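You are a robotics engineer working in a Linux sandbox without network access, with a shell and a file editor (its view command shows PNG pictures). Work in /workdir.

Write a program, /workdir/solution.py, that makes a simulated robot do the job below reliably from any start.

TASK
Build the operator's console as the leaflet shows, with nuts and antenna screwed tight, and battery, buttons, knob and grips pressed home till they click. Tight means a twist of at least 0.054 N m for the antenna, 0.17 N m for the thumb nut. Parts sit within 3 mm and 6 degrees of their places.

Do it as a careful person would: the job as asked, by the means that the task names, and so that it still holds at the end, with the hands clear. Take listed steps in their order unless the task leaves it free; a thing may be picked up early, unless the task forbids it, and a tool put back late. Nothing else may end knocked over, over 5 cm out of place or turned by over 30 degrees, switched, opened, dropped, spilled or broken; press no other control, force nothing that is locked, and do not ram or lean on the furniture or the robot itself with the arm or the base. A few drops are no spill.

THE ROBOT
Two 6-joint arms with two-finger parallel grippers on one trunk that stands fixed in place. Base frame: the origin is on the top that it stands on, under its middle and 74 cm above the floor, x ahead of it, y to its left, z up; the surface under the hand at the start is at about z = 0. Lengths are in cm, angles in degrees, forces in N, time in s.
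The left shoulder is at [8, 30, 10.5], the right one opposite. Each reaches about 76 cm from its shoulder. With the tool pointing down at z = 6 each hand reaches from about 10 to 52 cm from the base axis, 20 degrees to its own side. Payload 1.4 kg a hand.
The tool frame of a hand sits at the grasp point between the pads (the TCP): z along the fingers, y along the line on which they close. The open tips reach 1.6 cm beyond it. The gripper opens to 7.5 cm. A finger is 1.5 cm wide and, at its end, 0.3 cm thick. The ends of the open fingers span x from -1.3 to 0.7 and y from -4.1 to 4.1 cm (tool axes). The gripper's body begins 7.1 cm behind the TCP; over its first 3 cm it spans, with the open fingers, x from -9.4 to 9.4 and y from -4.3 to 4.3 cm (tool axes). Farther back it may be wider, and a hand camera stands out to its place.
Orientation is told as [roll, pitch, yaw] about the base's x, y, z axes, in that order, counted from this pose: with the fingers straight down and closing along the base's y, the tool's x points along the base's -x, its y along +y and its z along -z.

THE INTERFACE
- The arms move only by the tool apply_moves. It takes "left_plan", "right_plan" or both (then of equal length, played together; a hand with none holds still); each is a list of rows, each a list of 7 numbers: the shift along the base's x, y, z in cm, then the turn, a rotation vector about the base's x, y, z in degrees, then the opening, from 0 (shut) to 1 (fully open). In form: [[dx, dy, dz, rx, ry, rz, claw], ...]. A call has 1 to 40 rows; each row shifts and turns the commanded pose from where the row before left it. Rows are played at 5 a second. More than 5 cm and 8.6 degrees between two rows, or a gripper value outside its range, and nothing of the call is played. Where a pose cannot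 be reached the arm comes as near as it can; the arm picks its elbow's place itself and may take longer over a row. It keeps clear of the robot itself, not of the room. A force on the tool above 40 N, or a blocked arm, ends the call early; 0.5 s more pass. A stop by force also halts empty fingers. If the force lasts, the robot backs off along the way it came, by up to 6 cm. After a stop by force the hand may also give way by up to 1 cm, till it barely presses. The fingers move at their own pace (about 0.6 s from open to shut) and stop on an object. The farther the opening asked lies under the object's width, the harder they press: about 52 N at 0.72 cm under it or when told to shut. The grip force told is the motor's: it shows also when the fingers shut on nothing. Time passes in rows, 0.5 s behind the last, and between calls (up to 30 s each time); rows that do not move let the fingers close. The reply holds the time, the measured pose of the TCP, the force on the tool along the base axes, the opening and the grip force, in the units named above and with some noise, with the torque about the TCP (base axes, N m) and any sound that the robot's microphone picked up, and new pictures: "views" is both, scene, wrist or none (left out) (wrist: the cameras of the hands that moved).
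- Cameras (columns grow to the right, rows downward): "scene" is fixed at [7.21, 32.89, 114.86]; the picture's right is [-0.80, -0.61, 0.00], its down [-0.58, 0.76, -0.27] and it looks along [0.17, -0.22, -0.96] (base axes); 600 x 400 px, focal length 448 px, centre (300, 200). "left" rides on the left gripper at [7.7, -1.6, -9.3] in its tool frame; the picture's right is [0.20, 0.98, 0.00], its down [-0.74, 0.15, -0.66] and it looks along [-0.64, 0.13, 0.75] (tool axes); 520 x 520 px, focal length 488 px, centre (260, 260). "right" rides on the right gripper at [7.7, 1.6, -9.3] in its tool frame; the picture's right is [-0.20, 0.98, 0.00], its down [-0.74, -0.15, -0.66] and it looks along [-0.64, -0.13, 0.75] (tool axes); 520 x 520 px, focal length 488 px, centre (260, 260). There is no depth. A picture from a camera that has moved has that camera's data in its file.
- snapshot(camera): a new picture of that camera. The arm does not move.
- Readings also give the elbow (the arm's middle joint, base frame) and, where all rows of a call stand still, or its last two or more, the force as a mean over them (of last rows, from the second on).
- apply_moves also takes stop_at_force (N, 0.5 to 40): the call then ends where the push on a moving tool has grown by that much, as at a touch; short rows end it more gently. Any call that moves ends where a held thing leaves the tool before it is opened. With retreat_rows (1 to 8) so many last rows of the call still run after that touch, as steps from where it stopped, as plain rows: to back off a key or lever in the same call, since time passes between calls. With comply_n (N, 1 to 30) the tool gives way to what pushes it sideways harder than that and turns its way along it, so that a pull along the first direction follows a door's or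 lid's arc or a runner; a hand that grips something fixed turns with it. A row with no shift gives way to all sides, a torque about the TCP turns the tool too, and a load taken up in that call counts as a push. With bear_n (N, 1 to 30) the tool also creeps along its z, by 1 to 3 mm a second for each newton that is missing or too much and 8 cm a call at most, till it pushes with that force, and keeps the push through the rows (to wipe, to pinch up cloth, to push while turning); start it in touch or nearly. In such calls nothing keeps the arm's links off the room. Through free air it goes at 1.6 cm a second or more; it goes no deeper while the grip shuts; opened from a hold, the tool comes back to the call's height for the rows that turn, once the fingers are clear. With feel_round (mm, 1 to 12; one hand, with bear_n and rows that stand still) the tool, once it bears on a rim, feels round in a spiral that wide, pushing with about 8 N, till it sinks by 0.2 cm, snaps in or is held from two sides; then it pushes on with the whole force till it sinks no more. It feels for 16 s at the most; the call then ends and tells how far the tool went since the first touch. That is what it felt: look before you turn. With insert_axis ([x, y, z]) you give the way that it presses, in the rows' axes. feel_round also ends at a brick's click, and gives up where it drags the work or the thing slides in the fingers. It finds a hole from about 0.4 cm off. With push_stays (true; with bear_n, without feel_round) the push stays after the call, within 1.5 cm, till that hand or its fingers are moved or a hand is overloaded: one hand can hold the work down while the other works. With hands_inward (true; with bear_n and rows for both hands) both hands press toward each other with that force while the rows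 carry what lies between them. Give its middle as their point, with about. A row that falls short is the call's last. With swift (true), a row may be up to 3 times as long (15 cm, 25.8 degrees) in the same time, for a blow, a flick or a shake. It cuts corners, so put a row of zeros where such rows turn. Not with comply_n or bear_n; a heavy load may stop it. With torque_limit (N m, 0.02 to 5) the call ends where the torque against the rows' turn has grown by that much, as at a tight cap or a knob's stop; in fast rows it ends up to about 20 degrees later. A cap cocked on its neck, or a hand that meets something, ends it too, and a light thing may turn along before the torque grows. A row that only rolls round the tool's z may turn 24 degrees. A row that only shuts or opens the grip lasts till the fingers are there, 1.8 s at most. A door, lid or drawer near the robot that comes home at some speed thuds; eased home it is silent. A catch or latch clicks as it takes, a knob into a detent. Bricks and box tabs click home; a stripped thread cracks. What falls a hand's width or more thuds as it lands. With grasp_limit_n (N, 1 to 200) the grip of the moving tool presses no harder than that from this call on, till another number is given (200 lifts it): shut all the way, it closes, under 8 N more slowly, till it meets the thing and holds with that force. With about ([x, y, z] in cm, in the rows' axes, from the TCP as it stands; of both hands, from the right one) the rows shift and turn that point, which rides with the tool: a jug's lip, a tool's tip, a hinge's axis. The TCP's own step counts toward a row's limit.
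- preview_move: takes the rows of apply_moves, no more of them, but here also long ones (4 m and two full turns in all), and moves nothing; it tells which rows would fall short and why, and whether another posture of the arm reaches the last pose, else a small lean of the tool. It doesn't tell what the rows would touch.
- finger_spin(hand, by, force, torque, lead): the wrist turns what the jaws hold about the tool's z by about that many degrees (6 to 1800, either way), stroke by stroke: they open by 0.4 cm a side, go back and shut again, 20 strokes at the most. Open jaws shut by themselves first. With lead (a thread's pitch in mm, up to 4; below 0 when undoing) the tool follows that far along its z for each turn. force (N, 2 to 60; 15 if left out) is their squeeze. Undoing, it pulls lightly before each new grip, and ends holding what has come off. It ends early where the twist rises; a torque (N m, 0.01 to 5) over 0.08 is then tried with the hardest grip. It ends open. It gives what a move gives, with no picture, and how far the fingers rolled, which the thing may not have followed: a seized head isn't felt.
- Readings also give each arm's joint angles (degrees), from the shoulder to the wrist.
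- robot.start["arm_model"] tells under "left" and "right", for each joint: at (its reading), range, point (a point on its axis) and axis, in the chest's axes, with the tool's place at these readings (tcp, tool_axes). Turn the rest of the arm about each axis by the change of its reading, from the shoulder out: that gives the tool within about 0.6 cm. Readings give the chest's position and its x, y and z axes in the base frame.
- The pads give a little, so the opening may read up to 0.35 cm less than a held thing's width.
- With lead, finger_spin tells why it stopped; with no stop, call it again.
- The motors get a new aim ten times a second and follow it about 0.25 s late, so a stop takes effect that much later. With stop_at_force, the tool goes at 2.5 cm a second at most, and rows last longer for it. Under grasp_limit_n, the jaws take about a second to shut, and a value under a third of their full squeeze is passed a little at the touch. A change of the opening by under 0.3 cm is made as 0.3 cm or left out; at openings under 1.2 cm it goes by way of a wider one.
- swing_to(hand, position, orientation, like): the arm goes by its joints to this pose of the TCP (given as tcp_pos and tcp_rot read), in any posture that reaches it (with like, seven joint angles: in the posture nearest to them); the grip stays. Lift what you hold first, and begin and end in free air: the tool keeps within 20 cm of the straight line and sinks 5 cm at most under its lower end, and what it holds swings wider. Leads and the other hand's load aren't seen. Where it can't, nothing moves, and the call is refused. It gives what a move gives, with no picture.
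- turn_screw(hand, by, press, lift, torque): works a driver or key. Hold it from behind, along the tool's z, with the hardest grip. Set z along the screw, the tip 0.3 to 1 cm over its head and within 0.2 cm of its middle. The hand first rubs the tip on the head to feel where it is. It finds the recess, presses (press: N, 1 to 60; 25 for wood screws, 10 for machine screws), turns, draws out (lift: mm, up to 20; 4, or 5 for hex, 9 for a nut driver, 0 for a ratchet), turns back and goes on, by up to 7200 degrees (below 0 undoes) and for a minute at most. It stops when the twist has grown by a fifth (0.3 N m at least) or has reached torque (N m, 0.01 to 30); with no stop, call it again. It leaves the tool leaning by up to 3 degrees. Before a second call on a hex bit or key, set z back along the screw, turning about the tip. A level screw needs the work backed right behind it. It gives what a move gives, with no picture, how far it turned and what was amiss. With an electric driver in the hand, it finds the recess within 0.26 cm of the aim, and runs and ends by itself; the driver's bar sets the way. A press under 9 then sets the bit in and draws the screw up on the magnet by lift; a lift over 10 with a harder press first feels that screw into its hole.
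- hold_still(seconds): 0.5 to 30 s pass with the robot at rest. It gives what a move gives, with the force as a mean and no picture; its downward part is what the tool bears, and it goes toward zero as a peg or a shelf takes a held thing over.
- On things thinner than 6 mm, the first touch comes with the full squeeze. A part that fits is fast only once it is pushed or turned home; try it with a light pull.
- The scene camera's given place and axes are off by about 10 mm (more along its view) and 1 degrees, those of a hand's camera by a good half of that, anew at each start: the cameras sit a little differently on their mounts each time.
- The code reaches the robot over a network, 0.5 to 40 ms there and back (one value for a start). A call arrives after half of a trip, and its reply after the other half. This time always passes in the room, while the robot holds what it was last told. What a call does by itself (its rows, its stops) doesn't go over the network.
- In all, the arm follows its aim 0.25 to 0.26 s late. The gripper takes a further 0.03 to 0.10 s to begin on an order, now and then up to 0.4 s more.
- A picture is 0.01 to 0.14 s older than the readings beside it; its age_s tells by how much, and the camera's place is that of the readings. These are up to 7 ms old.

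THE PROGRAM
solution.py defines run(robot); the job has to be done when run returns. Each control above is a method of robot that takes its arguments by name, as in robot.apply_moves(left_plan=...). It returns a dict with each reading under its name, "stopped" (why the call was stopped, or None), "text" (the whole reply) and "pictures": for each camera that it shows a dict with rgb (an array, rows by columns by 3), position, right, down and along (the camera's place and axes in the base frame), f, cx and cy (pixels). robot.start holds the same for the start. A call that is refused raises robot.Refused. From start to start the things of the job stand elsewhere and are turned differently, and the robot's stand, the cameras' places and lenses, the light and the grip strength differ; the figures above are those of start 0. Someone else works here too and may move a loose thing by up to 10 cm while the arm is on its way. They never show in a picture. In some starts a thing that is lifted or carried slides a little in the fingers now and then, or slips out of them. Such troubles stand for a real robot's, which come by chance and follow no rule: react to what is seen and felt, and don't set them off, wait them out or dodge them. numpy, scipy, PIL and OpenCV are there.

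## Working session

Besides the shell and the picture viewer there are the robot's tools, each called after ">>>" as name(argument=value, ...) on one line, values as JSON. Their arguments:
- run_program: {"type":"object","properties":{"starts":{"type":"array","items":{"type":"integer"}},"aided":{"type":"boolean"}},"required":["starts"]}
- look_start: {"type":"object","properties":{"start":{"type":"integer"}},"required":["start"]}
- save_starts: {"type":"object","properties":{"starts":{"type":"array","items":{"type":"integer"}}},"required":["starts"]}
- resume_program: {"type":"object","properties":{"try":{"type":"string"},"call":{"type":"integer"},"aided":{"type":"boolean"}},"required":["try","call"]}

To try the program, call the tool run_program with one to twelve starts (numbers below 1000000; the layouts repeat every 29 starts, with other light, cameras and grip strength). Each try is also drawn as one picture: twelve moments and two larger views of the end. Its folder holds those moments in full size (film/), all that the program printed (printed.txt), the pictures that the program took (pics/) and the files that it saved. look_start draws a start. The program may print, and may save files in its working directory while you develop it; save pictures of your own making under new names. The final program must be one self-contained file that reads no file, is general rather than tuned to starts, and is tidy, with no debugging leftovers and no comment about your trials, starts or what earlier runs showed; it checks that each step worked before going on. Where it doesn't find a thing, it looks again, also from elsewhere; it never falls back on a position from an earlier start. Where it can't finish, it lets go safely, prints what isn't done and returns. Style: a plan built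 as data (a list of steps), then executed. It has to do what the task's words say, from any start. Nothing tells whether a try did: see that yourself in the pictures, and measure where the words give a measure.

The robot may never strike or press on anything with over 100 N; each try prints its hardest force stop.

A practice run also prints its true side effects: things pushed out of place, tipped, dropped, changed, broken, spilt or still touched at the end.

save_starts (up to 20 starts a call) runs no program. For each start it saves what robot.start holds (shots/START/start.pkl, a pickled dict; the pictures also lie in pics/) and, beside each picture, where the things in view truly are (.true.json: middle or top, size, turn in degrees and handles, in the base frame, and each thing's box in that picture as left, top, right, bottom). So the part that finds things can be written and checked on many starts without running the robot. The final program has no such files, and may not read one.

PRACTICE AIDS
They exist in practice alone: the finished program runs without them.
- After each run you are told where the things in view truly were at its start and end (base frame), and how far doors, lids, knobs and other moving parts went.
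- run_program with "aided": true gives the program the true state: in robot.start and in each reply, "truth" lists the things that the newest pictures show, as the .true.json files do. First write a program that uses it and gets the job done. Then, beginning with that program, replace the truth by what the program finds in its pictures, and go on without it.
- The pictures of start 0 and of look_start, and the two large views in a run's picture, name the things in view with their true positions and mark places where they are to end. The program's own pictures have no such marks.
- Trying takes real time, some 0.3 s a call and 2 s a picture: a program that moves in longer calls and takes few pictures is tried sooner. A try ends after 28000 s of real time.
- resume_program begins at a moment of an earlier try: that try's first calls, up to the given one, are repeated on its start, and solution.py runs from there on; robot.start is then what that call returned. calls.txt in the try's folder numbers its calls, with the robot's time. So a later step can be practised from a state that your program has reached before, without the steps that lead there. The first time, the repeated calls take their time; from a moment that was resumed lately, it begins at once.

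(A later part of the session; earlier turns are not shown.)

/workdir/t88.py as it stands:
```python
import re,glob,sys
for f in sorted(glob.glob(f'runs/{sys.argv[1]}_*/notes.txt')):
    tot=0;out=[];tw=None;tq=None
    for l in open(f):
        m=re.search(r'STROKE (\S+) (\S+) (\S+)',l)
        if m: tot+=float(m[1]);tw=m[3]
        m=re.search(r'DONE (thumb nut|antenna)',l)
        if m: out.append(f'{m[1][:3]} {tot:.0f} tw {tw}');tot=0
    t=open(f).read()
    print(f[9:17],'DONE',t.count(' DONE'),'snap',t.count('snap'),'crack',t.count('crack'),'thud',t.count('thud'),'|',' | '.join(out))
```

>>> run_program(starts=[204,209,211,212,213,215,216,218,221,223,224,225], aided=false)

```text
start 204: the program ran to its end; ended at 1882 s after 1172 calls; force stops 0; side effects: none; picture: runs/045_start204/film.png
truly, at the start (base frame, cm): circuit board middle [33.3, -39.6, 2.1], turned -67.0 degrees; face panel middle [44.3, 20.6, 1.0], turned -85.0 degrees; radio module middle [43.6, -11.7, 2.3], turned -140.0 degrees; joystick module middle [31.0, 15.0, 3.6], turned 50.0 degrees; dust boot middle [14.8, -17.2, 1.0], turned -149.0 degrees; joystick module middle [12.3, -10.6, 3.6], turned -162.0 degrees; dust boot middle [50.7, -18.8, 1.0], turned 156.0 degrees; battery middle [19.3, 14.8, 1.2], turned 48.0 degrees; antenna middle [50.6, -42.2, 3.1], turned -110.0 degrees; ball grip middle [14.3, 26.8, 1.4], turned -102.0 degrees; thumb nut middle [32.1, 30.8, 0.8], turned -39.0 degrees; ball grip middle [35.3, -56.2, 1.4], turned 130.0 degrees; thumb nut middle [12.5, -48.7, 0.8], turned -42.0 degrees; green button middle [51.7, -61.2, 0.7], turned -153.0 degrees; yellow button middle [31.0, 20.3, 0.7], turned 178.0 degrees; blue button middle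 [19.6, -43.3, 0.7], turned -123.0 degrees
truly, at the end (base frame, cm): face panel middle [31.7, -12.1, 5.0], turned -89.0 degrees; dust boot middle [27.5, -4.1, 5.4], turned 26.0 degrees; dust boot middle [27.6, -20.1, 5.4], turned 18.0 degrees; antenna middle [36.1, -19.8, 7.6], turned 117.0 degrees; ball grip middle [27.6, -20.1, 8.4], turned -148.0 degrees; thumb nut middle [32.3, -22.8, 5.1], turned 77.0 degrees; ball grip middle [27.5, -4.1, 8.4], turned 132.0 degrees; thumb nut middle [32.1, -1.2, 5.1], turned 166.0 degrees; green button middle [27.3, -8.1, 5.3], turned 69.0 degrees; yellow button middle [27.3, -10.8, 5.3], turned 135.0 degrees; blue button middle [27.3, -13.5, 5.3], turned -132.0 degrees; white button middle [27.4, -16.2, 5.3], turned -138.0 degrees; dial knob middle [36.1, -9.2, 5.4], turned -41.0 degrees; stop button middle [36.1, -14.6, 5.8], turned -93.0 degrees; console case middle [31.6, -12.0, 2.7], turned -90.0 degrees
cpu 149

start 209: the program ran to its end; ended at 1796 s after 1080 calls; force stops 0; side effects: none; picture: runs/045_start209/film.png
truly, at the start (base frame, cm): circuit board middle [47.1, -13.8, 2.1], turned -104.0 degrees; face panel middle [56.7, 44.3, 1.0], turned -163.0 degrees; radio module middle [51.9, 3.7, 2.3], turned -137.0 degrees; joystick module middle [47.9, 17.3, 3.6], turned -58.0 degrees; dust boot middle [31.5, 36.9, 1.0], turned -4.0 degrees; dust boot middle [19.1, -30.6, 1.0], turned 77.0 degrees; battery middle [16.4, 14.2, 1.2], turned 45.0 degrees; antenna middle [48.8, -31.5, 3.1], turned -105.0 degrees; ball grip middle [23.5, 44.8, 1.4], turned -39.0 degrees; thumb nut middle [16.2, 32.2, 0.8], turned -100.0 degrees; ball grip middle [31.7, -28.3, 1.4], turned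 -15.0 degrees; thumb nut middle [22.3, -13.8, 0.8], turned -132.0 degrees; green button middle [51.8, -4.0, 0.7], turned -64.0 degrees; yellow button middle [50.7, 30.7, 0.7], turned -119.0 degrees; blue button middle [14.8, -7.7, 0.7], turned -152.0 degrees; white button middle [35.0, 30.4, 0.7], turned -11.0 degrees
truly, at the end (base frame, cm): face panel middle [31.6, 8.0, 5.0], turned -90.0 degrees; dust boot middle [27.6, 16.1, 5.4], turned -73.0 degrees; joystick module middle [27.6, 0.0, 4.3], turned -90.0 degrees; dust boot middle [27.5, 0.0, 5.4], turned 101.0 degrees; antenna middle [36.0, 0.2, 7.6], turned -73.0 degrees; ball grip middle [27.6, 16.1, 8.4], turned -122.0 degrees; thumb nut middle [32.1, -2.8, 5.1], turned 112.0 degrees; ball grip middle [27.6, 0.0, 8.4], turned 9.0 degrees; thumb nut middle [32.3, 18.8, 5.1], turned -130.0 degrees; green button middle [27.4, 12.1, 5.3], turned -22.0 degrees; yellow button middle [27.3, 9.4, 5.3], turned -138.0 degrees; blue button middle [27.3, 6.7, 5.3], turned 79.0 degrees; white button middle [27.3, 4.0, 5.3], turned 142.0 degrees; dial knob middle [36.1, 10.8, 5.4], turned -29.0 degrees; stop button middle [36.0, 5.4, 5.8], turned 45.0 degrees; console case middle [31.6, 8.0, 2.7], turned -90.0 degrees
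cpu 142

start 211: the program ran to its end; ended at 2022 s after 1117 calls; force stops 0; side effects: none; picture: runs/045_start211/film.png
truly, at the start (base frame, cm): circuit board middle [44.9, -24.9, 2.1], turned -61.0 degrees; face panel middle [46.9, 25.0, 1.0], turned -87.0 degrees; radio module middle [46.6, -12.1, 2.3], turned 51.0 degrees; joystick module middle [29.7, 13.9, 3.6], turned -95.0 degrees; dust boot middle [15.5, 7.5, 1.0], turned 176.0 degrees; joystick module middle [11.1, -6.9, 3.6], turned -74.0 degrees; battery middle [18.5, -4.4, 1.2], turned -159.0 degrees; antenna middle [39.0, -37.6, 3.1], turned -53.0 degrees; ball grip middle [7.0, 15.3, 1.4], turned 25.0 degrees; thumb nut middle [17.5, 13.8, 0.8], turned 43.0 degrees; ball grip middle [37.1, -47.9, 1.4], turned -66.0 degrees; thumb nut middle [14.2, -17.8, 0.8], turned -111.0 degrees; yellow button middle [22.6, 39.6, 0.7], turned -3.0 degrees; blue button middle [43.7, -3.8, 0.7], turned -51.0 degrees; white button middle [27.1, 22.9, 0.7], turned -171.0 degrees; dial knob middle [27.5, 29.5, 0.9], turned 117.0 degrees
truly, at the end (base frame, cm): face panel middle [31.6, -2.0, 5.0], turned -90.0 degrees; dust boot middle [27.6, 6.1, 5.4], turned -177.0 degrees; dust boot middle [27.5, -10.0, 5.4], turned -142.0 degrees; antenna middle [35.9, -9.8, 7.6], turned -165.0 degrees; ball grip middle [27.6, 6.0, 8.4], turned 22.0 degrees; thumb nut middle [32.2, 8.8, 5.1], turned 137.0 degrees; ball grip middle [27.5, -10.0, 8.4], turned -42.0 degrees; thumb nut middle [32.1, -12.8, 5.1], turned -20.0 degrees; green button middle [27.3, 2.1, 5.3], turned -93.0 degrees; yellow button middle [27.3, -0.6, 5.3], turned -157.0 degrees; blue button middle [27.2, -3.3,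 5.3], turned 108.0 degrees; white button middle [27.2, -6.0, 5.3], turned 45.0 degrees; dial knob middle [36.1, 0.8, 5.4], turned -28.0 degrees; stop button middle [35.9, -4.6, 5.8], turned -13.0 degrees; console case middle [31.6, -2.0, 2.7], turned -90.0 degrees
cpu 176

start 212: the program ran to its end; ended at 723 s after 186 calls; force stops 1, the hardest at 40 N; side effects: none; picture: runs/045_start212/film.png
truly, at the start (base frame, cm): circuit board middle [46.9, -21.5, 2.1], turned 55.0 degrees; face panel middle [45.0, 33.7, 1.0], turned -80.0 degrees; radio module middle [46.2, 14.3, 2.3], turned 129.0 degrees; joystick module middle [49.9, 0.0, 3.6], turned -96.0 degrees; dust boot middle [20.3, 6.4, 1.0], turned -110.0 degrees; joystick module middle [14.1, 0.8, 3.6], turned 95.0 degrees; dust boot middle [18.5, -28.1, 1.0], turned 44.0 degrees; battery middle [50.8, -6.1, 1.2], turned 57.0 degrees; ball grip middle [15.0, 15.9, 1.4], turned -51.0 degrees; thumb nut middle [25.5, 34.9, 0.8], turned -170.0 degrees; ball grip middle [8.5, -12.9, 1.4], turned 51.0 degrees; thumb nut middle [7.7, -5.4, 0.8], turned 57.0 degrees; green button middle [35.0, -19.6, 0.7], turned 115.0 degrees; yellow button middle [7.9, 17.6, 0.7], turned -93.0 degrees; blue button middle [45.1, -1.8, 0.7], turned -166.0 degrees; white button middle [20.2, 23.1, 0.7], turned 167.0 degrees
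truly, at the end (base frame, cm): circuit board middle [46.9, -21.5, 2.1], turned 55.0 degrees; face panel middle [45.0, 33.7, 1.0], turned -80.0 degrees; radio module middle [46.2, 14.3, 2.3], turned 129.0 degrees; joystick module middle [34.9, -3.5, 5.1], turned -165.0 degrees; dust boot middle [20.3, 6.4, 1.0], turned -110.0 degrees; joystick module middle [27.5, 11.0, 4.3], turned 90.0 degrees; dust boot middle [18.5, -28.1, 1.0], turned 44.0 degrees; battery middle [50.8, -6.1, 1.2], turned 57.0 degrees; antenna middle [32.2, -39.3, 3.1], turned -96.0 degrees; ball grip middle [15.0, 15.9, 1.4], turned -51.0 degrees; thumb nut middle [25.5, 34.9, 0.8], turned -170.0 degrees; ball grip middle [8.5, -12.9, 1.4], turned 51.0 degrees; thumb nut middle [7.7, -5.4, 0.8], turned 57.0 degrees; green button middle [35.0, -19.6, 0.7], turned 115.0 degrees; yellow button middle [7.9, 17.6, 0.7], turned -93.0 degrees; blue button middle [45.1, -1.8, 0.7], turned -166.0 degrees
FAILED step 1
cpu 169

start 213: the program ran to its end; ended at 1792 s after 1064 calls; force stops 0; side effects: none; picture: runs/045_start213/film.png
truly, at the start (base frame, cm): circuit board middle [42.4, -20.7, 2.1], turned -90.0 degrees; face panel middle [45.9, 38.6, 1.0], turned -93.0 degrees; radio module middle [46.8, 4.0, 2.3], turned -12.0 degrees; joystick module middle [18.1, 12.6, 3.6], turned -170.0 degrees; joystick module middle [50.4, -7.5, 3.6], turned 147.0 degrees; dust boot middle [14.7, -8.6, 1.0], turned 164.0 degrees; battery middle [46.8, 10.2, 1.2], turned 73.0 degrees; antenna middle [30.9, -36.2, 3.1], turned -98.0 degrees; thumb nut middle [16.5, 23.6, 0.8], turned -58.0 degrees; ball grip middle [18.4, -1.4, 1.4], turned -179.0 degrees; thumb nut middle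 [14.3, 7.4, 0.8], turned -152.0 degrees; green button middle [35.0, -12.6, 0.7], turned -67.0 degrees; yellow button middle [53.5, 17.4, 0.7], turned -33.0 degrees; blue button middle [22.0, -24.3, 0.7], turned -179.0 degrees; white button middle [29.7, 24.9, 0.7], turned -86.0 degrees; dial knob middle [30.0, 52.7, 0.9], turned 123.0 degrees
truly, at the end (base frame, cm): face panel middle [31.5, 7.9, 5.0], turned -90.0 degrees; radio module middle [35.9, 0.1, 3.0], turned -91.0 degrees; dust boot middle [27.5, 15.9, 5.4], turned -93.0 degrees; dust boot middle [27.6, 0.0, 5.4], turned -9.0 degrees; antenna middle [35.9, 0.1, 7.6], turned -15.0 degrees; ball grip middle [27.6, 15.9, 8.4], turned -131.0 degrees; thumb nut middle [32.1, -2.8, 5.1], turned 16.0 degrees; ball grip middle [27.5, 0.0, 8.4], turned 88.0 degrees; thumb nut middle [32.2, 18.8, 5.1], turned -83.0 degrees; green button middle [27.3, 12.1, 5.3], turned -64.0 degrees; yellow button middle [27.3, 9.4, 5.3], turned 109.0 degrees; blue button middle [27.2, 6.7, 5.3], turned 123.0 degrees; white button middle [27.2, 4.0, 5.3], turned 68.0 degrees; dial knob middle [36.1, 10.7, 5.4], turned -107.0 degrees; stop button middle [35.9, 5.3, 5.8], turned 58.0 degrees; console case middle [31.5, 8.0, 2.7], turned -90.0 degrees
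cpu 148

start 215: the program ran to its end; ended at 1632 s after 977 calls; force stops 0; side effects: none; picture: runs/045_start215/film.png
truly, at the start (base frame, cm): circuit board middle [45.3, -14.7, 2.1], turned -102.0 degrees; face panel middle [45.6, 40.7, 1.0], turned -84.0 degrees; radio module middle [50.1, 5.3, 2.3], turned 169.0 degrees; joystick module middle [29.5, -35.2, 3.6], turned 137.0 degrees; dust boot middle [44.3, 11.4, 1.0], turned -103.0 degrees; battery middle [15.5, 9.3, 1.2], turned -83.0 degrees; antenna middle [38.9, -31.2, 3.1], turned -69.0 degrees; ball grip middle [14.2, 25.8, 1.4], turned -79.0 degrees; thumb nut middle [30.9, 56.8, 0.8], turned 16.0 degrees; ball grip middle [33.6, -17.7, 1.4], turned -153.0 degrees; thumb nut middle [19.4, -7.0, 0.8], turned 114.0 degrees; green button middle [45.1, 6.6, 0.7], turned 166.0 degrees; yellow button middle [20.0, 17.6, 0.7], turned -89.0 degrees; blue button middle [31.9, -11.7, 0.7], turned -94.0 degrees; white button middle [25.0, 24.7, 0.7], turned -173.0 degrees; dial knob middle [48.2, 21.8, 0.9], turned 92.0 degrees
truly, at the end (base frame, cm): face panel middle [31.6, 7.9, 5.0], turned -91.0 degrees; radio module middle [35.9, 0.1, 3.0], turned 88.0 degrees; dust boot middle [27.7, 16.1, 5.4], turned 115.0 degrees; dust boot middle [27.4, 0.0, 5.4], turned -126.0 degrees; antenna middle [35.9, 0.1, 7.6], turned -177.0 degrees; ball grip middle [27.4, 0.0, 8.4], turned -24.0 degrees; thumb nut middle [32.4, 18.8, 5.1], turned 100.0 degrees; ball grip middle [27.7, 16.1, 8.4], turned -132.0 degrees; thumb nut middle [32.0, -2.8, 5.1], turned 106.0 degrees; green button middle [27.4, 12.1, 5.3], turned -13.0 degrees; yellow button middle [27.3, 9.4, 5.3], turned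 -128.0 degrees; blue button middle [27.3, 6.7, 5.3], turned 97.0 degrees; white button middle [27.2, 4.0, 5.3], turned 103.0 degrees; dial knob middle [36.1, 10.7, 5.4], turned 61.0 degrees; stop button middle [35.9, 5.3, 5.8], turned -23.0 degrees; tennis ball middle [50.4, -28.3, 3.7], turned 87.0 degrees
cpu 134

start 216: the program ran to its end; ended at 1816 s after 1199 calls; force stops 0; side effects: none; picture: runs/045_start216/film.png
truly, at the start (base frame, cm): circuit board middle [47.3, -19.7, 2.1], turned -92.0 degrees; face panel middle [42.5, 32.1, 1.0], turned -88.0 degrees; radio module middle [42.9, -7.5, 2.3], turned 81.0 degrees; joystick module middle [11.5, -8.8, 3.6], turned -31.0 degrees; dust boot middle [18.2, 5.1, 1.0], turned 59.0 degrees; joystick module middle [52.9, 6.7, 3.6], turned 120.0 degrees; dust boot middle [30.1, -25.3, 1.0], turned -132.0 degrees; battery middle [44.3, 9.4, 1.2], turned 0.0 degrees; antenna middle [28.6, -32.3, 3.1], turned -78.0 degrees; ball grip middle [10.4, 8.5, 1.4], turned 77.0 degrees; thumb nut middle [15.2, 13.1, 0.8], turned 62.0 degrees; ball grip middle [13.5, -33.7, 1.4], turned -120.0 degrees; thumb nut middle [22.9, -19.6, 0.8], turned 75.0 degrees; green button middle [38.5, -13.9, 0.7], turned 83.0 degrees; yellow button middle [21.9, 39.2, 0.7], turned 110.0 degrees; blue button middle [20.8, -11.2, 0.7], turned 61.0 degrees
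truly, at the end (base frame, cm): face panel middle [31.6, 2.9, 5.0], turned -90.0 degrees; dust boot middle [27.6, 11.1, 5.4], turned 53.0 degrees; joystick module middle [27.5, -5.0, 4.3], turned 180.0 degrees; dust boot middle [27.5, -5.0, 5.4], turned -99.0 degrees; antenna middle [36.0, -4.8, 7.6], turned 27.0 degrees; ball grip middle [27.5, 11.0, 8.4], turned 53.0 degrees; thumb nut middle [32.2, 13.8, 5.1], turned 172.0 degrees; ball grip middle [27.5, -5.0, 8.4], turned -26.0 degrees; thumb nut middle [32.1, -7.8, 5.1], turned 170.0 degrees; green button middle [27.3, 7.0, 5.3], turned 67.0 degrees; yellow button middle [27.3, 4.3, 5.3], turned -39.0 degrees; blue button middle [27.3, 1.6, 5.3], turned -169.0 degrees; white button middle [27.3, -1.1, 5.3], turned 178.0 degrees; dial knob middle [36.1, 5.8, 5.4], turned -40.0 degrees; stop button middle [36.0, 0.4, 5.8], turned -48.0 degrees; tennis ball middle [52.2, -32.7, 3.7], turned 99.0 degrees
cpu 152

start 218: the program ran to its end; ended at 1913 s after 1218 calls; force stops 0; side effects: none; picture: runs/045_start218/film.png
truly, at the start (base frame, cm): circuit board middle [47.8, -8.4, 2.1], turned -85.0 degrees; face panel middle [45.0, 52.1, 1.0], turned 56.0 degrees; radio module middle [38.5, -18.3, 2.3], turned -37.0 degrees; joystick module middle [13.7, 23.2, 3.6], turned 111.0 degrees; dust boot middle [26.5, 45.3, 1.0], turned -72.0 degrees; joystick module middle [25.3, -6.8, 3.6], turned -14.0 degrees; battery middle [50.8, 27.0, 1.2], turned 147.0 degrees; antenna middle [43.1, -28.4, 3.1], turned -74.0 degrees; thumb nut middle [51.1, 17.6, 0.8], turned 33.0 degrees; ball grip middle [49.1, 5.6, 1.4], turned -171.0 degrees; thumb nut middle [52.2, 10.4, 0.8], turned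 -26.0 degrees; green button middle [32.7, -24.6, 0.7], turned 154.0 degrees; yellow button middle [44.7, 16.6, 0.7], turned -35.0 degrees; blue button middle [44.3, -32.3, 0.7], turned 163.0 degrees; white button middle [32.3, 30.6, 0.7], turned -58.0 degrees; dial knob middle [16.3, 31.8, 0.9], turned 1.0 degrees
truly, at the end (base frame, cm): face panel middle [31.6, 13.0, 5.0], turned -90.0 degrees; radio module middle [36.0, 5.2, 3.0], turned 90.0 degrees; dust boot middle [27.7, 21.0, 5.4], turned 29.0 degrees; dust boot middle [27.5, 5.0, 5.4], turned -72.0 degrees; antenna middle [36.0, 5.2, 7.6], turned 45.0 degrees; ball grip middle [27.7, 21.0, 8.4], turned -31.0 degrees; thumb nut middle [32.2, 23.8, 5.1], turned -134.0 degrees; ball grip middle [27.5, 5.0, 8.4], turned 61.0 degrees; thumb nut middle [32.2, 2.2, 5.1], turned -56.0 degrees; green button middle [27.3, 17.1, 5.3], turned -124.0 degrees; yellow button middle [27.3, 14.4, 5.3], turned -48.0 degrees; blue button middle [27.3, 11.7, 5.3], turned 31.0 degrees; white button middle [27.3, 9.0, 5.3], turned 89.0 degrees; dial knob middle [36.1, 15.8, 5.4], turned 22.0 degrees; stop button middle [36.0, 10.4, 5.8], turned -98.0 degrees; console case middle [31.6, 13.0, 2.7], turned -90.0 degrees
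cpu 163

start 221: the program ran to its end; ended at 880 s after 214 calls; force stops 0; side effects: none; picture: runs/045_start221/film.png
truly, at the start (base frame, cm): circuit board middle [41.9, -3.7, 2.1], turned -94.0 degrees; face panel middle [56.3, 53.7, 1.0], turned 8.0 degrees; radio module middle [44.6, 36.2, 2.3], turned 93.0 degrees; joystick module middle [26.1, 54.9, 3.6], turned 135.0 degrees; dust boot middle [24.6, 47.8, 1.0], turned -15.0 degrees; joystick module middle [17.9, 1.2, 3.6], turned -80.0 degrees; dust boot middle [24.8, -14.0, 1.0], turned 37.0 degrees; battery middle [17.4, 26.4, 1.2], turned 73.0 degrees; antenna middle [36.7, -15.7, 3.1], turned -51.0 degrees; ball grip middle [29.6, 41.3, 1.4], turned -79.0 degrees; thumb nut middle [18.6, 19.6, 0.8], turned 140.0 degrees; ball grip middle [52.7, -25.3, 1.4], turned -17.0 degrees; thumb nut middle [19.9, 11.8, 0.8], turned 157.0 degrees; green button middle [25.0, -27.2, 0.7], turned 23.0 degrees; yellow button middle [4.8, 46.1, 0.7], turned 88.0 degrees; blue button middle [43.3, 5.6, 0.7], turned -28.0 degrees
truly, at the end (base frame, cm): circuit board middle [41.9, -3.7, 2.1], turned -94.0 degrees; face panel middle [56.3, 53.7, 1.0], turned 8.0 degrees; radio module middle [44.6, 36.2, 2.3], turned 93.0 degrees; joystick module middle [26.1, 54.9, 3.6], turned 135.0 degrees; dust boot middle [24.6, 47.8, 1.0], turned -15.0 degrees; joystick module middle [17.9, 1.2, 3.6], turned -80.0 degrees; dust boot middle [24.8, -14.0, 1.0], turned 37.0 degrees; battery middle [17.4, 26.4, 1.2], turned 73.0 degrees; antenna middle [36.7, -15.7, 3.1], turned -51.0 degrees; ball grip middle [29.6, 41.3, 1.4], turned -79.0 degrees; thumb nut middle [18.6, 19.6, 0.8], turned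 140.0 degrees; ball grip middle [52.7, -25.3, 1.4], turned -17.0 degrees; thumb nut middle [19.9, 11.8, 0.8], turned 157.0 degrees; green button middle [25.0, -27.2, 0.7], turned 23.0 degrees; blue button middle [43.3, 5.6, 0.7], turned -28.0 degrees; dial knob middle [34.9, 48.4, 0.9], turned -104.0 degrees
FAILED step 0
cpu 221

start 223: the program ran to its end; ended at 1868 s after 1194 calls; force stops 0; side effects: none; picture: runs/045_start223/film.png
truly, at the start (base frame, cm): circuit board middle [45.4, -5.2, 2.1], turned -82.0 degrees; face panel middle [46.2, 48.6, 1.0], turned -95.0 degrees; radio module middle [49.3, 16.3, 2.3], turned 57.0 degrees; joystick module middle [14.0, 17.5, 3.6], turned -125.0 degrees; dust boot middle [18.9, 46.4, 1.0], turned -1.0 degrees; joystick module middle [29.8, -7.0, 3.6], turned 27.0 degrees; dust boot middle [19.7, -11.2, 1.0], turned 35.0 degrees; battery middle [32.6, 1.4, 1.2], turned 152.0 degrees; antenna middle [30.7, -20.8, 3.1], turned -58.0 degrees; ball grip middle [24.2, 45.6, 1.4], turned -11.0 degrees; thumb nut middle [31.6, 35.6, 0.8], turned 30.0 degrees; ball grip middle [38.3, -31.9, 1.4], turned 47.0 degrees; thumb nut middle [43.3, 26.9, 0.8], turned 138.0 degrees; green button middle [12.7, 11.7, 0.7], turned 162.0 degrees; yellow button middle [31.9, 60.6, 0.7], turned 14.0 degrees; blue button middle [41.1, -20.0, 0.7], turned 144.0 degrees
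truly, at the end (base frame, cm): face panel middle [31.6, 17.9, 5.0], turned -90.0 degrees; radio module middle [35.9, 10.2, 3.0], turned 89.0 degrees; dust boot middle [27.5, 10.0, 5.4], turned -100.0 degrees; antenna middle [35.9, 10.2, 7.6], turned 21.0 degrees; ball grip middle [27.5, 10.0, 8.4], turned -70.0 degrees; thumb nut middle [32.1, 7.2, 5.1], turned 120.0 degrees; blue button middle [27.2, 16.7, 5.3], turned 84.0 degrees; white button middle [27.2, 14.0, 5.3], turned 50.0 degrees; dial knob middle [36.0, 20.8, 5.4], turned -16.0 degrees; stop button middle [35.9, 15.4, 5.8], turned 94.0 degrees; console case middle [31.5, 18.0, 2.7], turned -90.0 degrees; long post middle [33.7, -69.5, 4.5], turned -90.0 degrees; tennis ball middle [49.8, -19.2, 3.7], turned 86.0 degrees; grey dish middle [49.8, -19.2, 1.1], turned -94.0 degrees
cpu 163

start 224: the program ran to its end; ended at 1856 s after 1079 calls; force stops 0; side effects: none; picture: runs/045_start224/film.png
truly, at the start (base frame, cm): circuit board middle [46.8, -24.3, 2.1], turned -91.0 degrees; face panel middle [50.7, 35.1, 1.0], turned -105.0 degrees; joystick module middle [26.8, 27.0, 3.6], turned -94.0 degrees; dust boot middle [11.1, 16.5, 1.0], turned 167.0 degrees; joystick module middle [32.9, -20.9, 3.6], turned -99.0 degrees; dust boot middle [32.4, -34.7, 1.0], turned -104.0 degrees; battery middle [35.6, 18.0, 1.2], turned 82.0 degrees; antenna middle [34.1, -42.1, 3.1], turned -56.0 degrees; ball grip middle [29.8, 37.3, 1.4], turned -155.0 degrees; thumb nut middle [47.4, 8.1, 0.8], turned -174.0 degrees; ball grip middle [38.1, -37.2, 1.4], turned -169.0 degrees; thumb nut middle [18.1, -3.7, 0.8], turned -3.0 degrees; green button middle [26.2, -25.6, 0.7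], turned 31.0 degrees; yellow button middle [28.2, 42.7, 0.7], turned 52.0 degrees; white button middle [26.6, 20.7, 0.7], turned -33.0 degrees; stop button middle [18.9, -36.6, 1.2], turned 29.0 degrees
truly, at the end (base frame, cm): face panel middle [31.7, -2.0, 5.0], turned -90.0 degrees; dust boot middle [27.7, 6.1, 5.4], turned 33.0 degrees; joystick module middle [27.6, -10.0, 4.3], turned 180.0 degrees; dust boot middle [27.5, -10.0, 5.4], turned -64.0 degrees; antenna middle [36.0, -9.8, 7.6], turned 12.0 degrees; ball grip middle [27.6, 6.0, 8.4], turned 42.0 degrees; thumb nut middle [32.2, -12.8, 5.1], turned -5.0 degrees; ball grip middle [27.6, -10.0, 8.4], turned 159.0 degrees; thumb nut middle [32.3, 8.8, 5.1], turned -164.0 degrees; green button middle [27.4, 2.1, 5.3], turned 11.0 degrees; yellow button middle [27.4, -0.6, 5.3], turned 175.0 degrees; blue button middle [27.4, -3.3, 5.3], turned -22.0 degrees; white button middle [27.3, -6.0, 5.3], turned 176.0 degrees; dial knob middle [36.2, 0.8, 5.4], turned 82.0 degrees; stop button middle [36.0, -4.6, 5.8], turned 165.0 degrees; tennis ball middle [56.3, -42.3, 3.7], turned 119.0 degrees
cpu 147

start 225: the program ran to its end; ended at 1853 s after 1185 calls; force stops 0; side effects: none; picture: runs/045_start225/film.png
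truly, at the start (base frame, cm): circuit board middle [48.1, -24.3, 2.1], turned -91.0 degrees; face panel middle [48.1, 28.4, 1.0], turned 177.0 degrees; radio module middle [18.3, -15.1, 2.3], turned -45.0 degrees; joystick module middle [29.0, 22.5, 3.6], turned -143.0 degrees; dust boot middle [17.0, 11.8, 1.0], turned -35.0 degrees; dust boot middle [33.0, -54.1, 1.0], turned -42.0 degrees; battery middle [50.6, -6.9, 1.2], turned -156.0 degrees; antenna middle [31.7, -41.8, 3.1], turned -68.0 degrees; ball grip middle [14.1, 35.0, 1.4], turned -129.0 degrees; thumb nut middle [43.4, -14.7, 0.8], turned 108.0 degrees; ball grip middle [16.4, -26.7, 1.4], turned 143.0 degrees; thumb nut middle [6.7, -5.2, 0.8], turned -4.0 degrees; green button middle [41.6, -49.0, 0.7], turned -159.0 degrees; yellow button middle [13.8, 20.2, 0.7], turned 100.0 degrees; blue button middle [32.5, -21.6, 0.7], turned 27.0 degrees; white button middle [28.8, 39.8, 0.7], turned -171.0 degrees
truly, at the end (base frame, cm): face panel middle [31.6, -2.0, 5.0], turned -90.0 degrees; radio module middle [36.0, -9.7, 3.0], turned -91.0 degrees; dust boot middle [27.6, 6.0, 5.4], turned -170.0 degrees; dust boot middle [27.5, -9.9, 5.4], turned 60.0 degrees; antenna middle [36.0, -9.7, 7.6], turned -172.0 degrees; ball grip middle [27.6, -9.9, 8.4], turned 9.0 degrees; thumb nut middle [32.1, 8.8, 5.1], turned 164.0 degrees; ball grip middle [27.6, 6.0, 8.4], turned 4.0 degrees; thumb nut middle [32.2, -12.8, 5.1], turned 132.0 degrees; green button middle [27.3, 2.1, 5.3], turned 125.0 degrees; yellow button middle [27.3, -0.6, 5.3], turned -29.0 degrees; blue button middle [27.3, -3.3, 5.3], turned -174.0 degrees; white button middle [27.3, -6.0, 5.3], turned -56.0 degrees; dial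 knob middle [36.1, 0.9, 5.4], turned 100.0 degrees; stop button middle [36.0, -4.5, 5.8], turned -107.0 degrees; tennis ball middle [56.6, -37.5, 3.7], turned 94.0 degrees
cpu 162
```

```bash
cd /workdir; python t88.py 045; for d in runs/045_start*; do echo "${d:14}: $(grep TROUBLE $d/notes.txt | cut -c1-75 | head -9 | tr '\n' '|')"; done
```

```text
start204 DONE 19 snap 9 crack 0 thud 0 | thu 2232 tw 0.29 | thu 2202 tw 0.30 | ant 1086 tw 0.26
start209 DONE 19 snap 9 crack 0 thud 0 | thu 2190 tw 0.35 | thu 2256 tw 0.30 | ant 1098 tw 0.25
start211 DONE 19 snap 9 crack 0 thud 0 | thu 2226 tw 0.33 | thu 2214 tw 0.32 | ant 1086 tw 0.17
start212 DONE 1 snap 0 crack 0 thud 0 | 
start213 DONE 19 snap 9 crack 0 thud 0 | thu 2214 tw 0.32 | thu 2202 tw 0.31 | ant 1086 tw 0.21
start215 DONE 19 snap 9 crack 0 thud 0 | thu 2184 tw 0.30 | thu 2214 tw 0.33 | ant 1086 tw 0.26
start216 DONE 19 snap 9 crack 0 thud 0 | thu 2250 tw 0.32 | thu 2220 tw 0.31 | ant 1086 tw 0.23
start218 DONE 19 snap 9 crack 0 thud 0 | thu 2202 tw 0.34 | thu 2214 tw 0.28 | ant 1098 tw 0.31
start221 DONE 0 snap 0 crack 0 thud 0 | 
start223 DONE 19 snap 9 crack 0 thud 0 | thu 2190 tw 0.33 | thu 2232 tw 0.30 | ant 1086 tw 0.29
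start224 DONE 19 snap 9 crack 0 thud 0 | thu 2208 tw 0.29 | thu 2214 tw 0.33 | ant 1086 tw 0.30
start225 DONE 19 snap 9 crack 0 thud 0 | thu 2232 tw 0.35 | thu 2268 tw 0.30 | ant 1086 tw 0.22
204: [214 405s] TROUBLE stopped in row 7 (left hand): the held thing left the to|
209: [40 121s] TROUBLE stopped in row 5 (left hand): the held thing left the too|
211: [1038 1792s] TROUBLE stopped in row 7 (right hand): the held thing left the|
212: [75 182s] TROUBLE stopped in row 17 (left hand): the held thing left the to|[98 279s] TROUBLE no grip suits the joystick module|[108 334s] TROUBLE no grip suits the joystick module|[118 390s] TROUBLE no grip suits the joystick module|[128 446s] TROUBLE no grip suits the joystick module|[138 501s] TROUBLE no grip suits the joystick module|[146 540s] TROUBLE the joystick module cannot be made out|[186 723s] TROUBLE no grip suits the joystick module|
213: [371 684s] TROUBLE the thumb nut is not where it was|
215: 
216: 
218: [217 343s] TROUBLE stopped in row 6 (left hand): the held thing left the to|[825 1347s] TROUBLE the green button does not click|[988 1636s] TROUBLE no grip suits the dial knob|
221: [63 253s] TROUBLE no grip suits the joystick module|[142 570s] TROUBLE no grip suits the joystick module|[154 620s] TROUBLE no grip suits the joystick module|[166 673s] TROUBLE no grip suits the joystick module|[178 722s] TROUBLE no grip suits the joystick module|[190 773s] TROUBLE no grip suits the joystick module|[202 826s] TROUBLE no grip suits the joystick module|[214 880s] TROUBLE no grip suits the joystick module|
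223: [1152 1765s] TROUBLE the hand cannot get there with this grip|
224: [757 1305s] TROUBLE the green button is not where it was|
225: [988 1596s] TROUBLE the dust boot is not where it was|
```

```bash
cd /workdir; grep -E "PLAN|INSPECT|TROUBLE|TEXT|GRIP|SUNK|STOPPED|SLID|FOUND|SEEK|DONE|NO VIEW|fingers" runs/045_start221/notes.txt | cut -c1-190 | head -70
```

```text
[0 0s] fingers left 0.81 2.60 [ 0.42 -0.55 -0.29  0.3  -0.37  0.29]
[1 4s] fingers right 0.91 3.74 [-0.46 -0.47  0.12 -0.15  0.45  0.58]
[1 4s]  FOUND ball grip [ 51.27 -25.35   0.45] False
[14 49s]  FOUND circuit board [ 42.32  -2.5  -92.52] False
[14 49s]  FOUND dust boot [ 26.27 -13.31 -38.61] False
[14 49s]  FOUND antenna [ 38.13 -14.68 -36.13] False
[15 54s]  FOUND joystick module [18.24  2.31 11.53] False
[15 54s]  FOUND stop button [ 21.22 -25.22 -38.1 ] False
[15 54s]  FOUND green button [ 26.37 -26.44 -40.44] False
[16 59s]  FOUND blue button [42.66  7.31  2.91] False
[26 99s]  FOUND ball in its dish [ 59.98 -14.63  -5.78] False
[48 177s]  SEEK case ['0.21 0.84 0.26 0.48 t0 [30.8 18.9  0.1]', '0.19 0.85 0.26 0.48 t12 [30.8 18.9  0.2]']
[49 183s]  SEEK case ['0.09 0.28 0.36 0.30 t17 [-9.5  6.6  1.9]', '0.06 0.18 0.36 0.38 t17 [-3.4  5.8  7.6]']
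[50 189s]  SEEK case []
[51 193s]  SEEK case ['0.27 0.90 0.30 0.57 t0 [30.9 18.8  0.1]', '0.24 0.90 0.31 0.57 t12 [30.9 18.8  0.1]']
[52 198s]  SEEK case ['0.23 0.92 0.25 0.91 t0 [30.9 19.   0.1]', '0.19 0.83 0.25 0.91 t12 [30.9 19.   0. ]']
[53 204s]  SEEK case ['0.25 0.91 0.28 0.37 t0 [31. 19.  0.]', '0.18 0.78 0.27 0.37 t12 [31.  19.   0.2]']
[54 212s]  SEEK case ['0.22 0.48 0.46 0.05 t17 [-12.4  47.2   5. ]', '0.17 0.41 0.47 0.06 t12 [-14.6  47.8   1.8]']
[55 216s]  SEEK case ['0.11 0.45 0.26 0.26 t17 [26.9 23.6  3.3]', '0.10 0.48 0.23 0.24 t12 [33.9 22.8  1. ]']
[56 221s]  SEEK case ['0.39 0.90 0.46 0.14 t0 [30.9 18.9  0. ]', '0.35 0.79 0.49 0.14 t12 [31.  18.8  0.9]']
[60 241s] PLAN joystick module inf left [17.51  1.74] lean [-0. -0.] None 1.80
[62 249s] PLAN joystick module inf left [17.5   1.75] lean [-0. -0.] None 1.00
[63 253s] TROUBLE no grip suits the joystick module
[83 323s] STOPPED ["row 2 (row 2: the arm would meet the robot's body; short by 0.6 cm and 1.0 degrees)"]
[85 325s] STOPPED ["row 1 (row 1: the arm would meet the robot's body; short by 0.7 cm and 2.0 degrees)"]
[86 326s] NO VIEW [  5.99 -22.02   0.  ]
[89 340s]  SEEK joystick module ['0.15 0.49 0.30 0.10 t90 [40.1 15.3  2.8]', '0.12 0.88 0.15 0.97 t90 [27.2  9.5  3.8]']
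[90 351s]  SEEK joystick module ['0.06 0.42 0.14 0.52 t0 [26.  11.   0.7]', '0.06 0.41 0.14 0.50 t0 [25.8 10.9  1. ]']
[91 356s]  SEEK joystick module ['0.14 0.28 0.54 0.87 t90 [40.6 14.1  2.1]', '0.10 0.22 0.48 0.94 t90 [40.8 13.4  3.1]']
[92 360s]  SEEK joystick module ['0.16 0.54 0.30 0.06 t90 [23.1  8.8  2.8]', '0.12 0.40 0.30 0.14 t90 [30.4  5.6  5.9]']
[93 363s]  SEEK joystick module ['0.11 0.55 0.21 0.31 t90 [38.3 28.8  3.4]', '0.09 0.56 0.17 1.00 t90 [35.6 12.2  3.7]']
[94 367s]  SEEK joystick module ['0.06 0.37 0.17 0.92 t90 [36.  26.3  2.2]', '0.06 0.61 0.11 0.97 t90 [25.6 25.2  3.9]']
[95 373s]  SEEK joystick module []
[96 376s]  SEEK joystick module ['0.24 0.43 0.56 0.33 t90 [20.6 30.1  2.4]', '0.07 0.74 0.10 0.84 t90 [26.4 28.4  2.1]']
[97 380s]  SEEK joystick module ['0.36 0.77 0.48 0.07 t90 [27.1 32.3  2.8]', '0.20 0.50 0.40 0.14 t90 [27.9 32.7  2.4]']
[98 384s]  SEEK joystick module []
[99 387s]  SEEK joystick module []
[101 396s]  SEEK joystick module ['0.19 0.47 0.45 0.68 t0 [34.8  9.   1.7]', '0.19 0.45 0.45 0.69 t0 [34.7  8.9  1.9]']
[102 400s]  SEEK joystick module []
[103 404s]  SEEK joystick module ['0.17 0.43 0.40 0.62 t90 [31.3  7.   2.2]', '0.13 0.30 0.48 0.80 t0 [27.5  9.4  0.9]']
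[104 408s]  SEEK joystick module []
[105 410s]  SEEK joystick module []
[106 414s]  SEEK joystick module []
[109 429s] STOPPED ["row 19 (row 19: the arm would meet the robot's body; short by 0.1 cm and 3.0 degrees)"]
[116 459s]  SEEK joystick module ['0.40 0.68 0.58 0.02 t90 [38.3 -7.5  3.4]', '0.04 0.26 0.16 0.23 t90 [41.4 -3.7  4.4]']
[117 462s]  SEEK joystick module ['0.14 0.37 0.37 0.23 t90 [35.3 11.8  3.2]', '0.13 0.79 0.17 0.84 t90 [25.2 10.7  3.3]']
[118 467s]  SEEK joystick module ['0.15 0.45 0.35 0.12 t90 [42.1 -6.7  3.5]', '0.11 0.68 0.17 0.85 t90 [35.6  6.8  1.2]']
[119 471s]  SEEK joystick module ['0.30 0.76 0.41 0.05 t90 [38.1 31.2  2. ]', '0.15 0.40 0.36 0.90 t90 [40.5 24.8  2.3]']
[120 475s]  SEEK joystick module ['0.12 0.37 0.36 0.42 t90 [41.  13.7  1.7]', '0.10 0.42 0.24 0.23 t90 [23.8 13.4  2.5]']
[121 479s]  SEEK joystick module []
[122 483s]  SEEK joystick module []
[123 486s]  SEEK joystick module []
[124 490s]  SEEK joystick module []
[125 492s]  SEEK joystick module []
[126 495s]  SEEK joystick module []
[128 504s]  SEEK joystick module []
[129 508s]  FOUND joystick module [  4.79 -23.52 -88.95] False
[132 523s] STOPPED ["row 10 (row 10: the arm would meet the robot's body; short by 0.5 cm and 7.0 degrees)"]
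[133 524s] NO VIEW [  4.83 -23.51   0.  ]
[134 530s] INSPECT joystick module [  5.2  -23.29 -88.36] r1 tilt 90 yaw -89 [3. 8.] opp 2 r0 tilt 0 yaw -90 [1. 4.] opp 4
[135 537s] PLAN joystick module inf left [  4.32 -19.85] lean [90. -0.] None 1.80
[137 548s] STOPPED ["row 21 (row 21: the arm would meet the robot's body; short by 0.5 cm and 7.0 degrees)"]
[138 549s] NO VIEW [  4.38 -23.45   0.  ]
[140 557s] INSPECT joystick module [  4.41 -23.43 -88.51] r1 tilt 90 yaw -89 [10.  8.] opp 6 r0 tilt 0 yaw 180 [6. 3.] opp 6
[141 565s] PLAN joystick module inf left [  4.32 -19.83] lean [90. -0.] None 1.00
[142 570s] TROUBLE no grip suits the joystick module
[143 575s] STOPPED ["row 15 (row 15: the arm would meet the robot's body; short by 0.6 cm and 7.0 degrees)"]
[144 576s] NO VIEW [  4.41 -23.43   0.  ]
[146 583s] INSPECT joystick module [  4.44 -23.41 -88.39] r1 tilt 90 yaw -88 [ 9. 10.] opp 7 r0 tilt 0 yaw -180 [7. 4.] opp 9
[147 590s] PLAN joystick module inf left [  4.35 -19.87] lean [90. -0.] None 1.80
```

```bash
cd /workdir; awk '/CHECKPOINT 1/{f=1} f' runs/045_start212/notes.txt | grep -E "PLAN|INSPECT|TROUBLE|TEXT|GRIP|SUNK|STOPPED|SLID|FOUND|SEEK.*'|DONE|NO VIEW|taken" | cut -c1-230 | head -60
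```

```text
[56 150s] PLAN joystick module 14.61 left [49.53 -0.85] lean [-16.  -0.] [19.  0.] 1.80
[72 176s] GRIP joystick module left opening 3.29 pad in part [-0.   -0.03  2.05] off [ 0.08  0.01 -0.18  0.22  0.19  0.09]
[73 181s] TEXT apply_moves ['stopped in row 17 (left hand): the held thing left the tool; the commanded pose is now the measured one']
[75 182s] TROUBLE stopped in row 17 (left hand): the held thing left the tool; the commanded pose is now the measured one
[88 222s]  FOUND joystick module [  5.6   36.27 -90.88] False
[91 236s] INSPECT joystick module [  5.24  36.28 -90.81] r1 tilt 90 yaw -94 [4. 6. 6.] opp 6 r0 tilt 0 yaw 88 [0. 2. 2.] opp 5
[92 244s] PLAN joystick module inf left [ 4.36 39.93] lean [90. -0.] None 1.80
[96 265s] INSPECT joystick module [  4.74  36.37 -89.83] r1 tilt 90 yaw -92 [ 4.  6. 30.] opp 1 r0 tilt 0 yaw -92 [1. 1. 3.] opp 4
[97 272s] PLAN joystick module inf left [ 4.79 39.95] lean [90. -0.] None 1.00
[98 279s] TROUBLE no grip suits the joystick module
[101 293s] INSPECT joystick module [  4.76  36.38 -89.25] r1 tilt 90 yaw -92 [ 3.  6. 22.] opp 3 r0 tilt 0 yaw 25 [0. 1. 3.] opp 1
[102 300s] PLAN joystick module inf left [ 4.9  39.96] lean [90. -0.] None 1.80
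[106 319s] INSPECT joystick module [  4.79  36.38 -90.08] r1 tilt 90 yaw -89 [ 4. 14.  6.] opp 1 r0 tilt 0 yaw -32 [0. 1. 1.] opp 2
[107 328s] PLAN joystick module inf left [ 5.26 40.  ] lean [90. -0.] None 1.00
[108 334s] TROUBLE no grip suits the joystick module
[111 347s] INSPECT joystick module [  4.8   36.29 -72.23] r1 tilt 90 yaw -88 [1. 9. 9.] opp 2 r0 tilt 0 yaw -2 [0. 3. 3.] opp 6
[112 356s] PLAN joystick module inf left [ 4.16 39.91] lean [90. -0.] None 1.80
[116 376s] INSPECT joystick module [  4.85  36.35 -90.1 ] r1 tilt 90 yaw -91 [ 4.  6. 20.] opp 1 r0 tilt 0 yaw -93 [0. 1. 3.] opp 4
[117 384s] PLAN joystick module inf left [ 4.97 40.01] lean [90. -0.] None 1.00
[118 390s] TROUBLE no grip suits the joystick module
[121 404s] INSPECT joystick module [  4.82  36.37 -89.79] r1 tilt 90 yaw -92 [ 3.  5. 30.] opp 3 r0 tilt 0 yaw 178 [0. 1. 3.] opp 5
[122 411s] PLAN joystick module inf left [ 4.96 40.  ] lean [90. -0.] None 1.80
[126 432s] INSPECT joystick module [  4.83  36.45 -90.15] r1 tilt 90 yaw -91 [ 4.  5. 33.] opp 2 r0 tilt 0 yaw 178 [0. 1. 4.] opp 5
[127 440s] PLAN joystick module inf left [ 4.97 40.04] lean [90. -0.] None 1.00
[128 446s] TROUBLE no grip suits the joystick module
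[131 460s] INSPECT joystick module [  4.88  36.48 -90.  ] r1 tilt 90 yaw -91 [ 4. 12. 30.] opp 6 r0 tilt 0 yaw -2 [0. 1. 4.] opp 5
[132 468s] PLAN joystick module inf left [ 4.94 40.07] lean [90. -0.] None 1.80
[136 486s] INSPECT joystick module [  4.9   36.55 -90.3 ] r1 tilt 90 yaw -89 [4. 6. 5.] opp 2 r0 tilt 0 yaw 59 [0. 1. 1.] opp 2
[137 494s] PLAN joystick module inf left [ 5.48 40.08] lean [90. -0.] None 1.00
[138 501s] TROUBLE no grip suits the joystick module
[141 514s]  FOUND joystick module [ 6.23 38.27 -0.72] [  5.54  36.48 -89.02]
[141 514s] INSPECT joystick module [ 4.94 35.87 -2.11] r1 tilt 90 yaw -1 [ 0.  6. 12.] opp 7 r0 tilt 0 yaw 180 [0. 0. 3.] opp 4
[142 523s] PLAN joystick module inf left [ 2.64 38.32] lean [90. -0.] None 1.80
[146 540s] INSPECT joystick module [   5.72   38.47 -179.66] r1 tilt 90 yaw -180 [6. 6. 6.] opp 1 r0 tilt 0 yaw -91 [4. 4. 4.] opp 13
[146 540s] TROUBLE the joystick module cannot be made out
[151 580s] TEXT swing_to ['the left forearm leant on something, up to 25 N', 'stopped (left hand): the force on the tool passed its limit at 40 N (the readings are from after the stop); the commanded pose is now the measured one']
[152 581s] TEXT apply_moves ['the left forearm leant on something, up to 5 N', "stopped in row 1 (left hand): the arm was blocked (forearm on the robot's body); the commanded pose is now the measured one"]
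[154 583s] TEXT swing_to ['the left forearm leant on something, up to 6 N', "stopped (left hand): the arm was blocked (arm near the robot's body); the commanded pose is now the measured one"]
[155 583s] TEXT swing_to ["stopped (left hand): the arm was blocked (arm near the robot's body); the commanded pose is now the measured one"]
[158 595s] TEXT swing_to ['the left forearm leant on something, up to 6 N']
[176 669s]  FOUND joystick module [  5.14 -36.65  88.78] False
[179 679s] INSPECT joystick module [  3.38 -36.79  88.94] r1 tilt 90 yaw 89 [10.  6.  9.] opp 1 r0 tilt 0 yaw -85 [1. 1. 0.] opp 1
[180 687s] PLAN joystick module inf left [  3.31 -40.39] lean [90. -0.] None 1.80
[184 706s] INSPECT joystick module [  3.64 -37.    80.1 ] r1 tilt 90 yaw 88 [0. 9. 9.] opp 6 r0 tilt 0 yaw 90 [2. 1. 1.] opp 2
[185 716s] PLAN joystick module inf left [  3.38 -40.47] lean [90. -0.] None 1.00
[186 723s] TROUBLE no grip suits the joystick module
```

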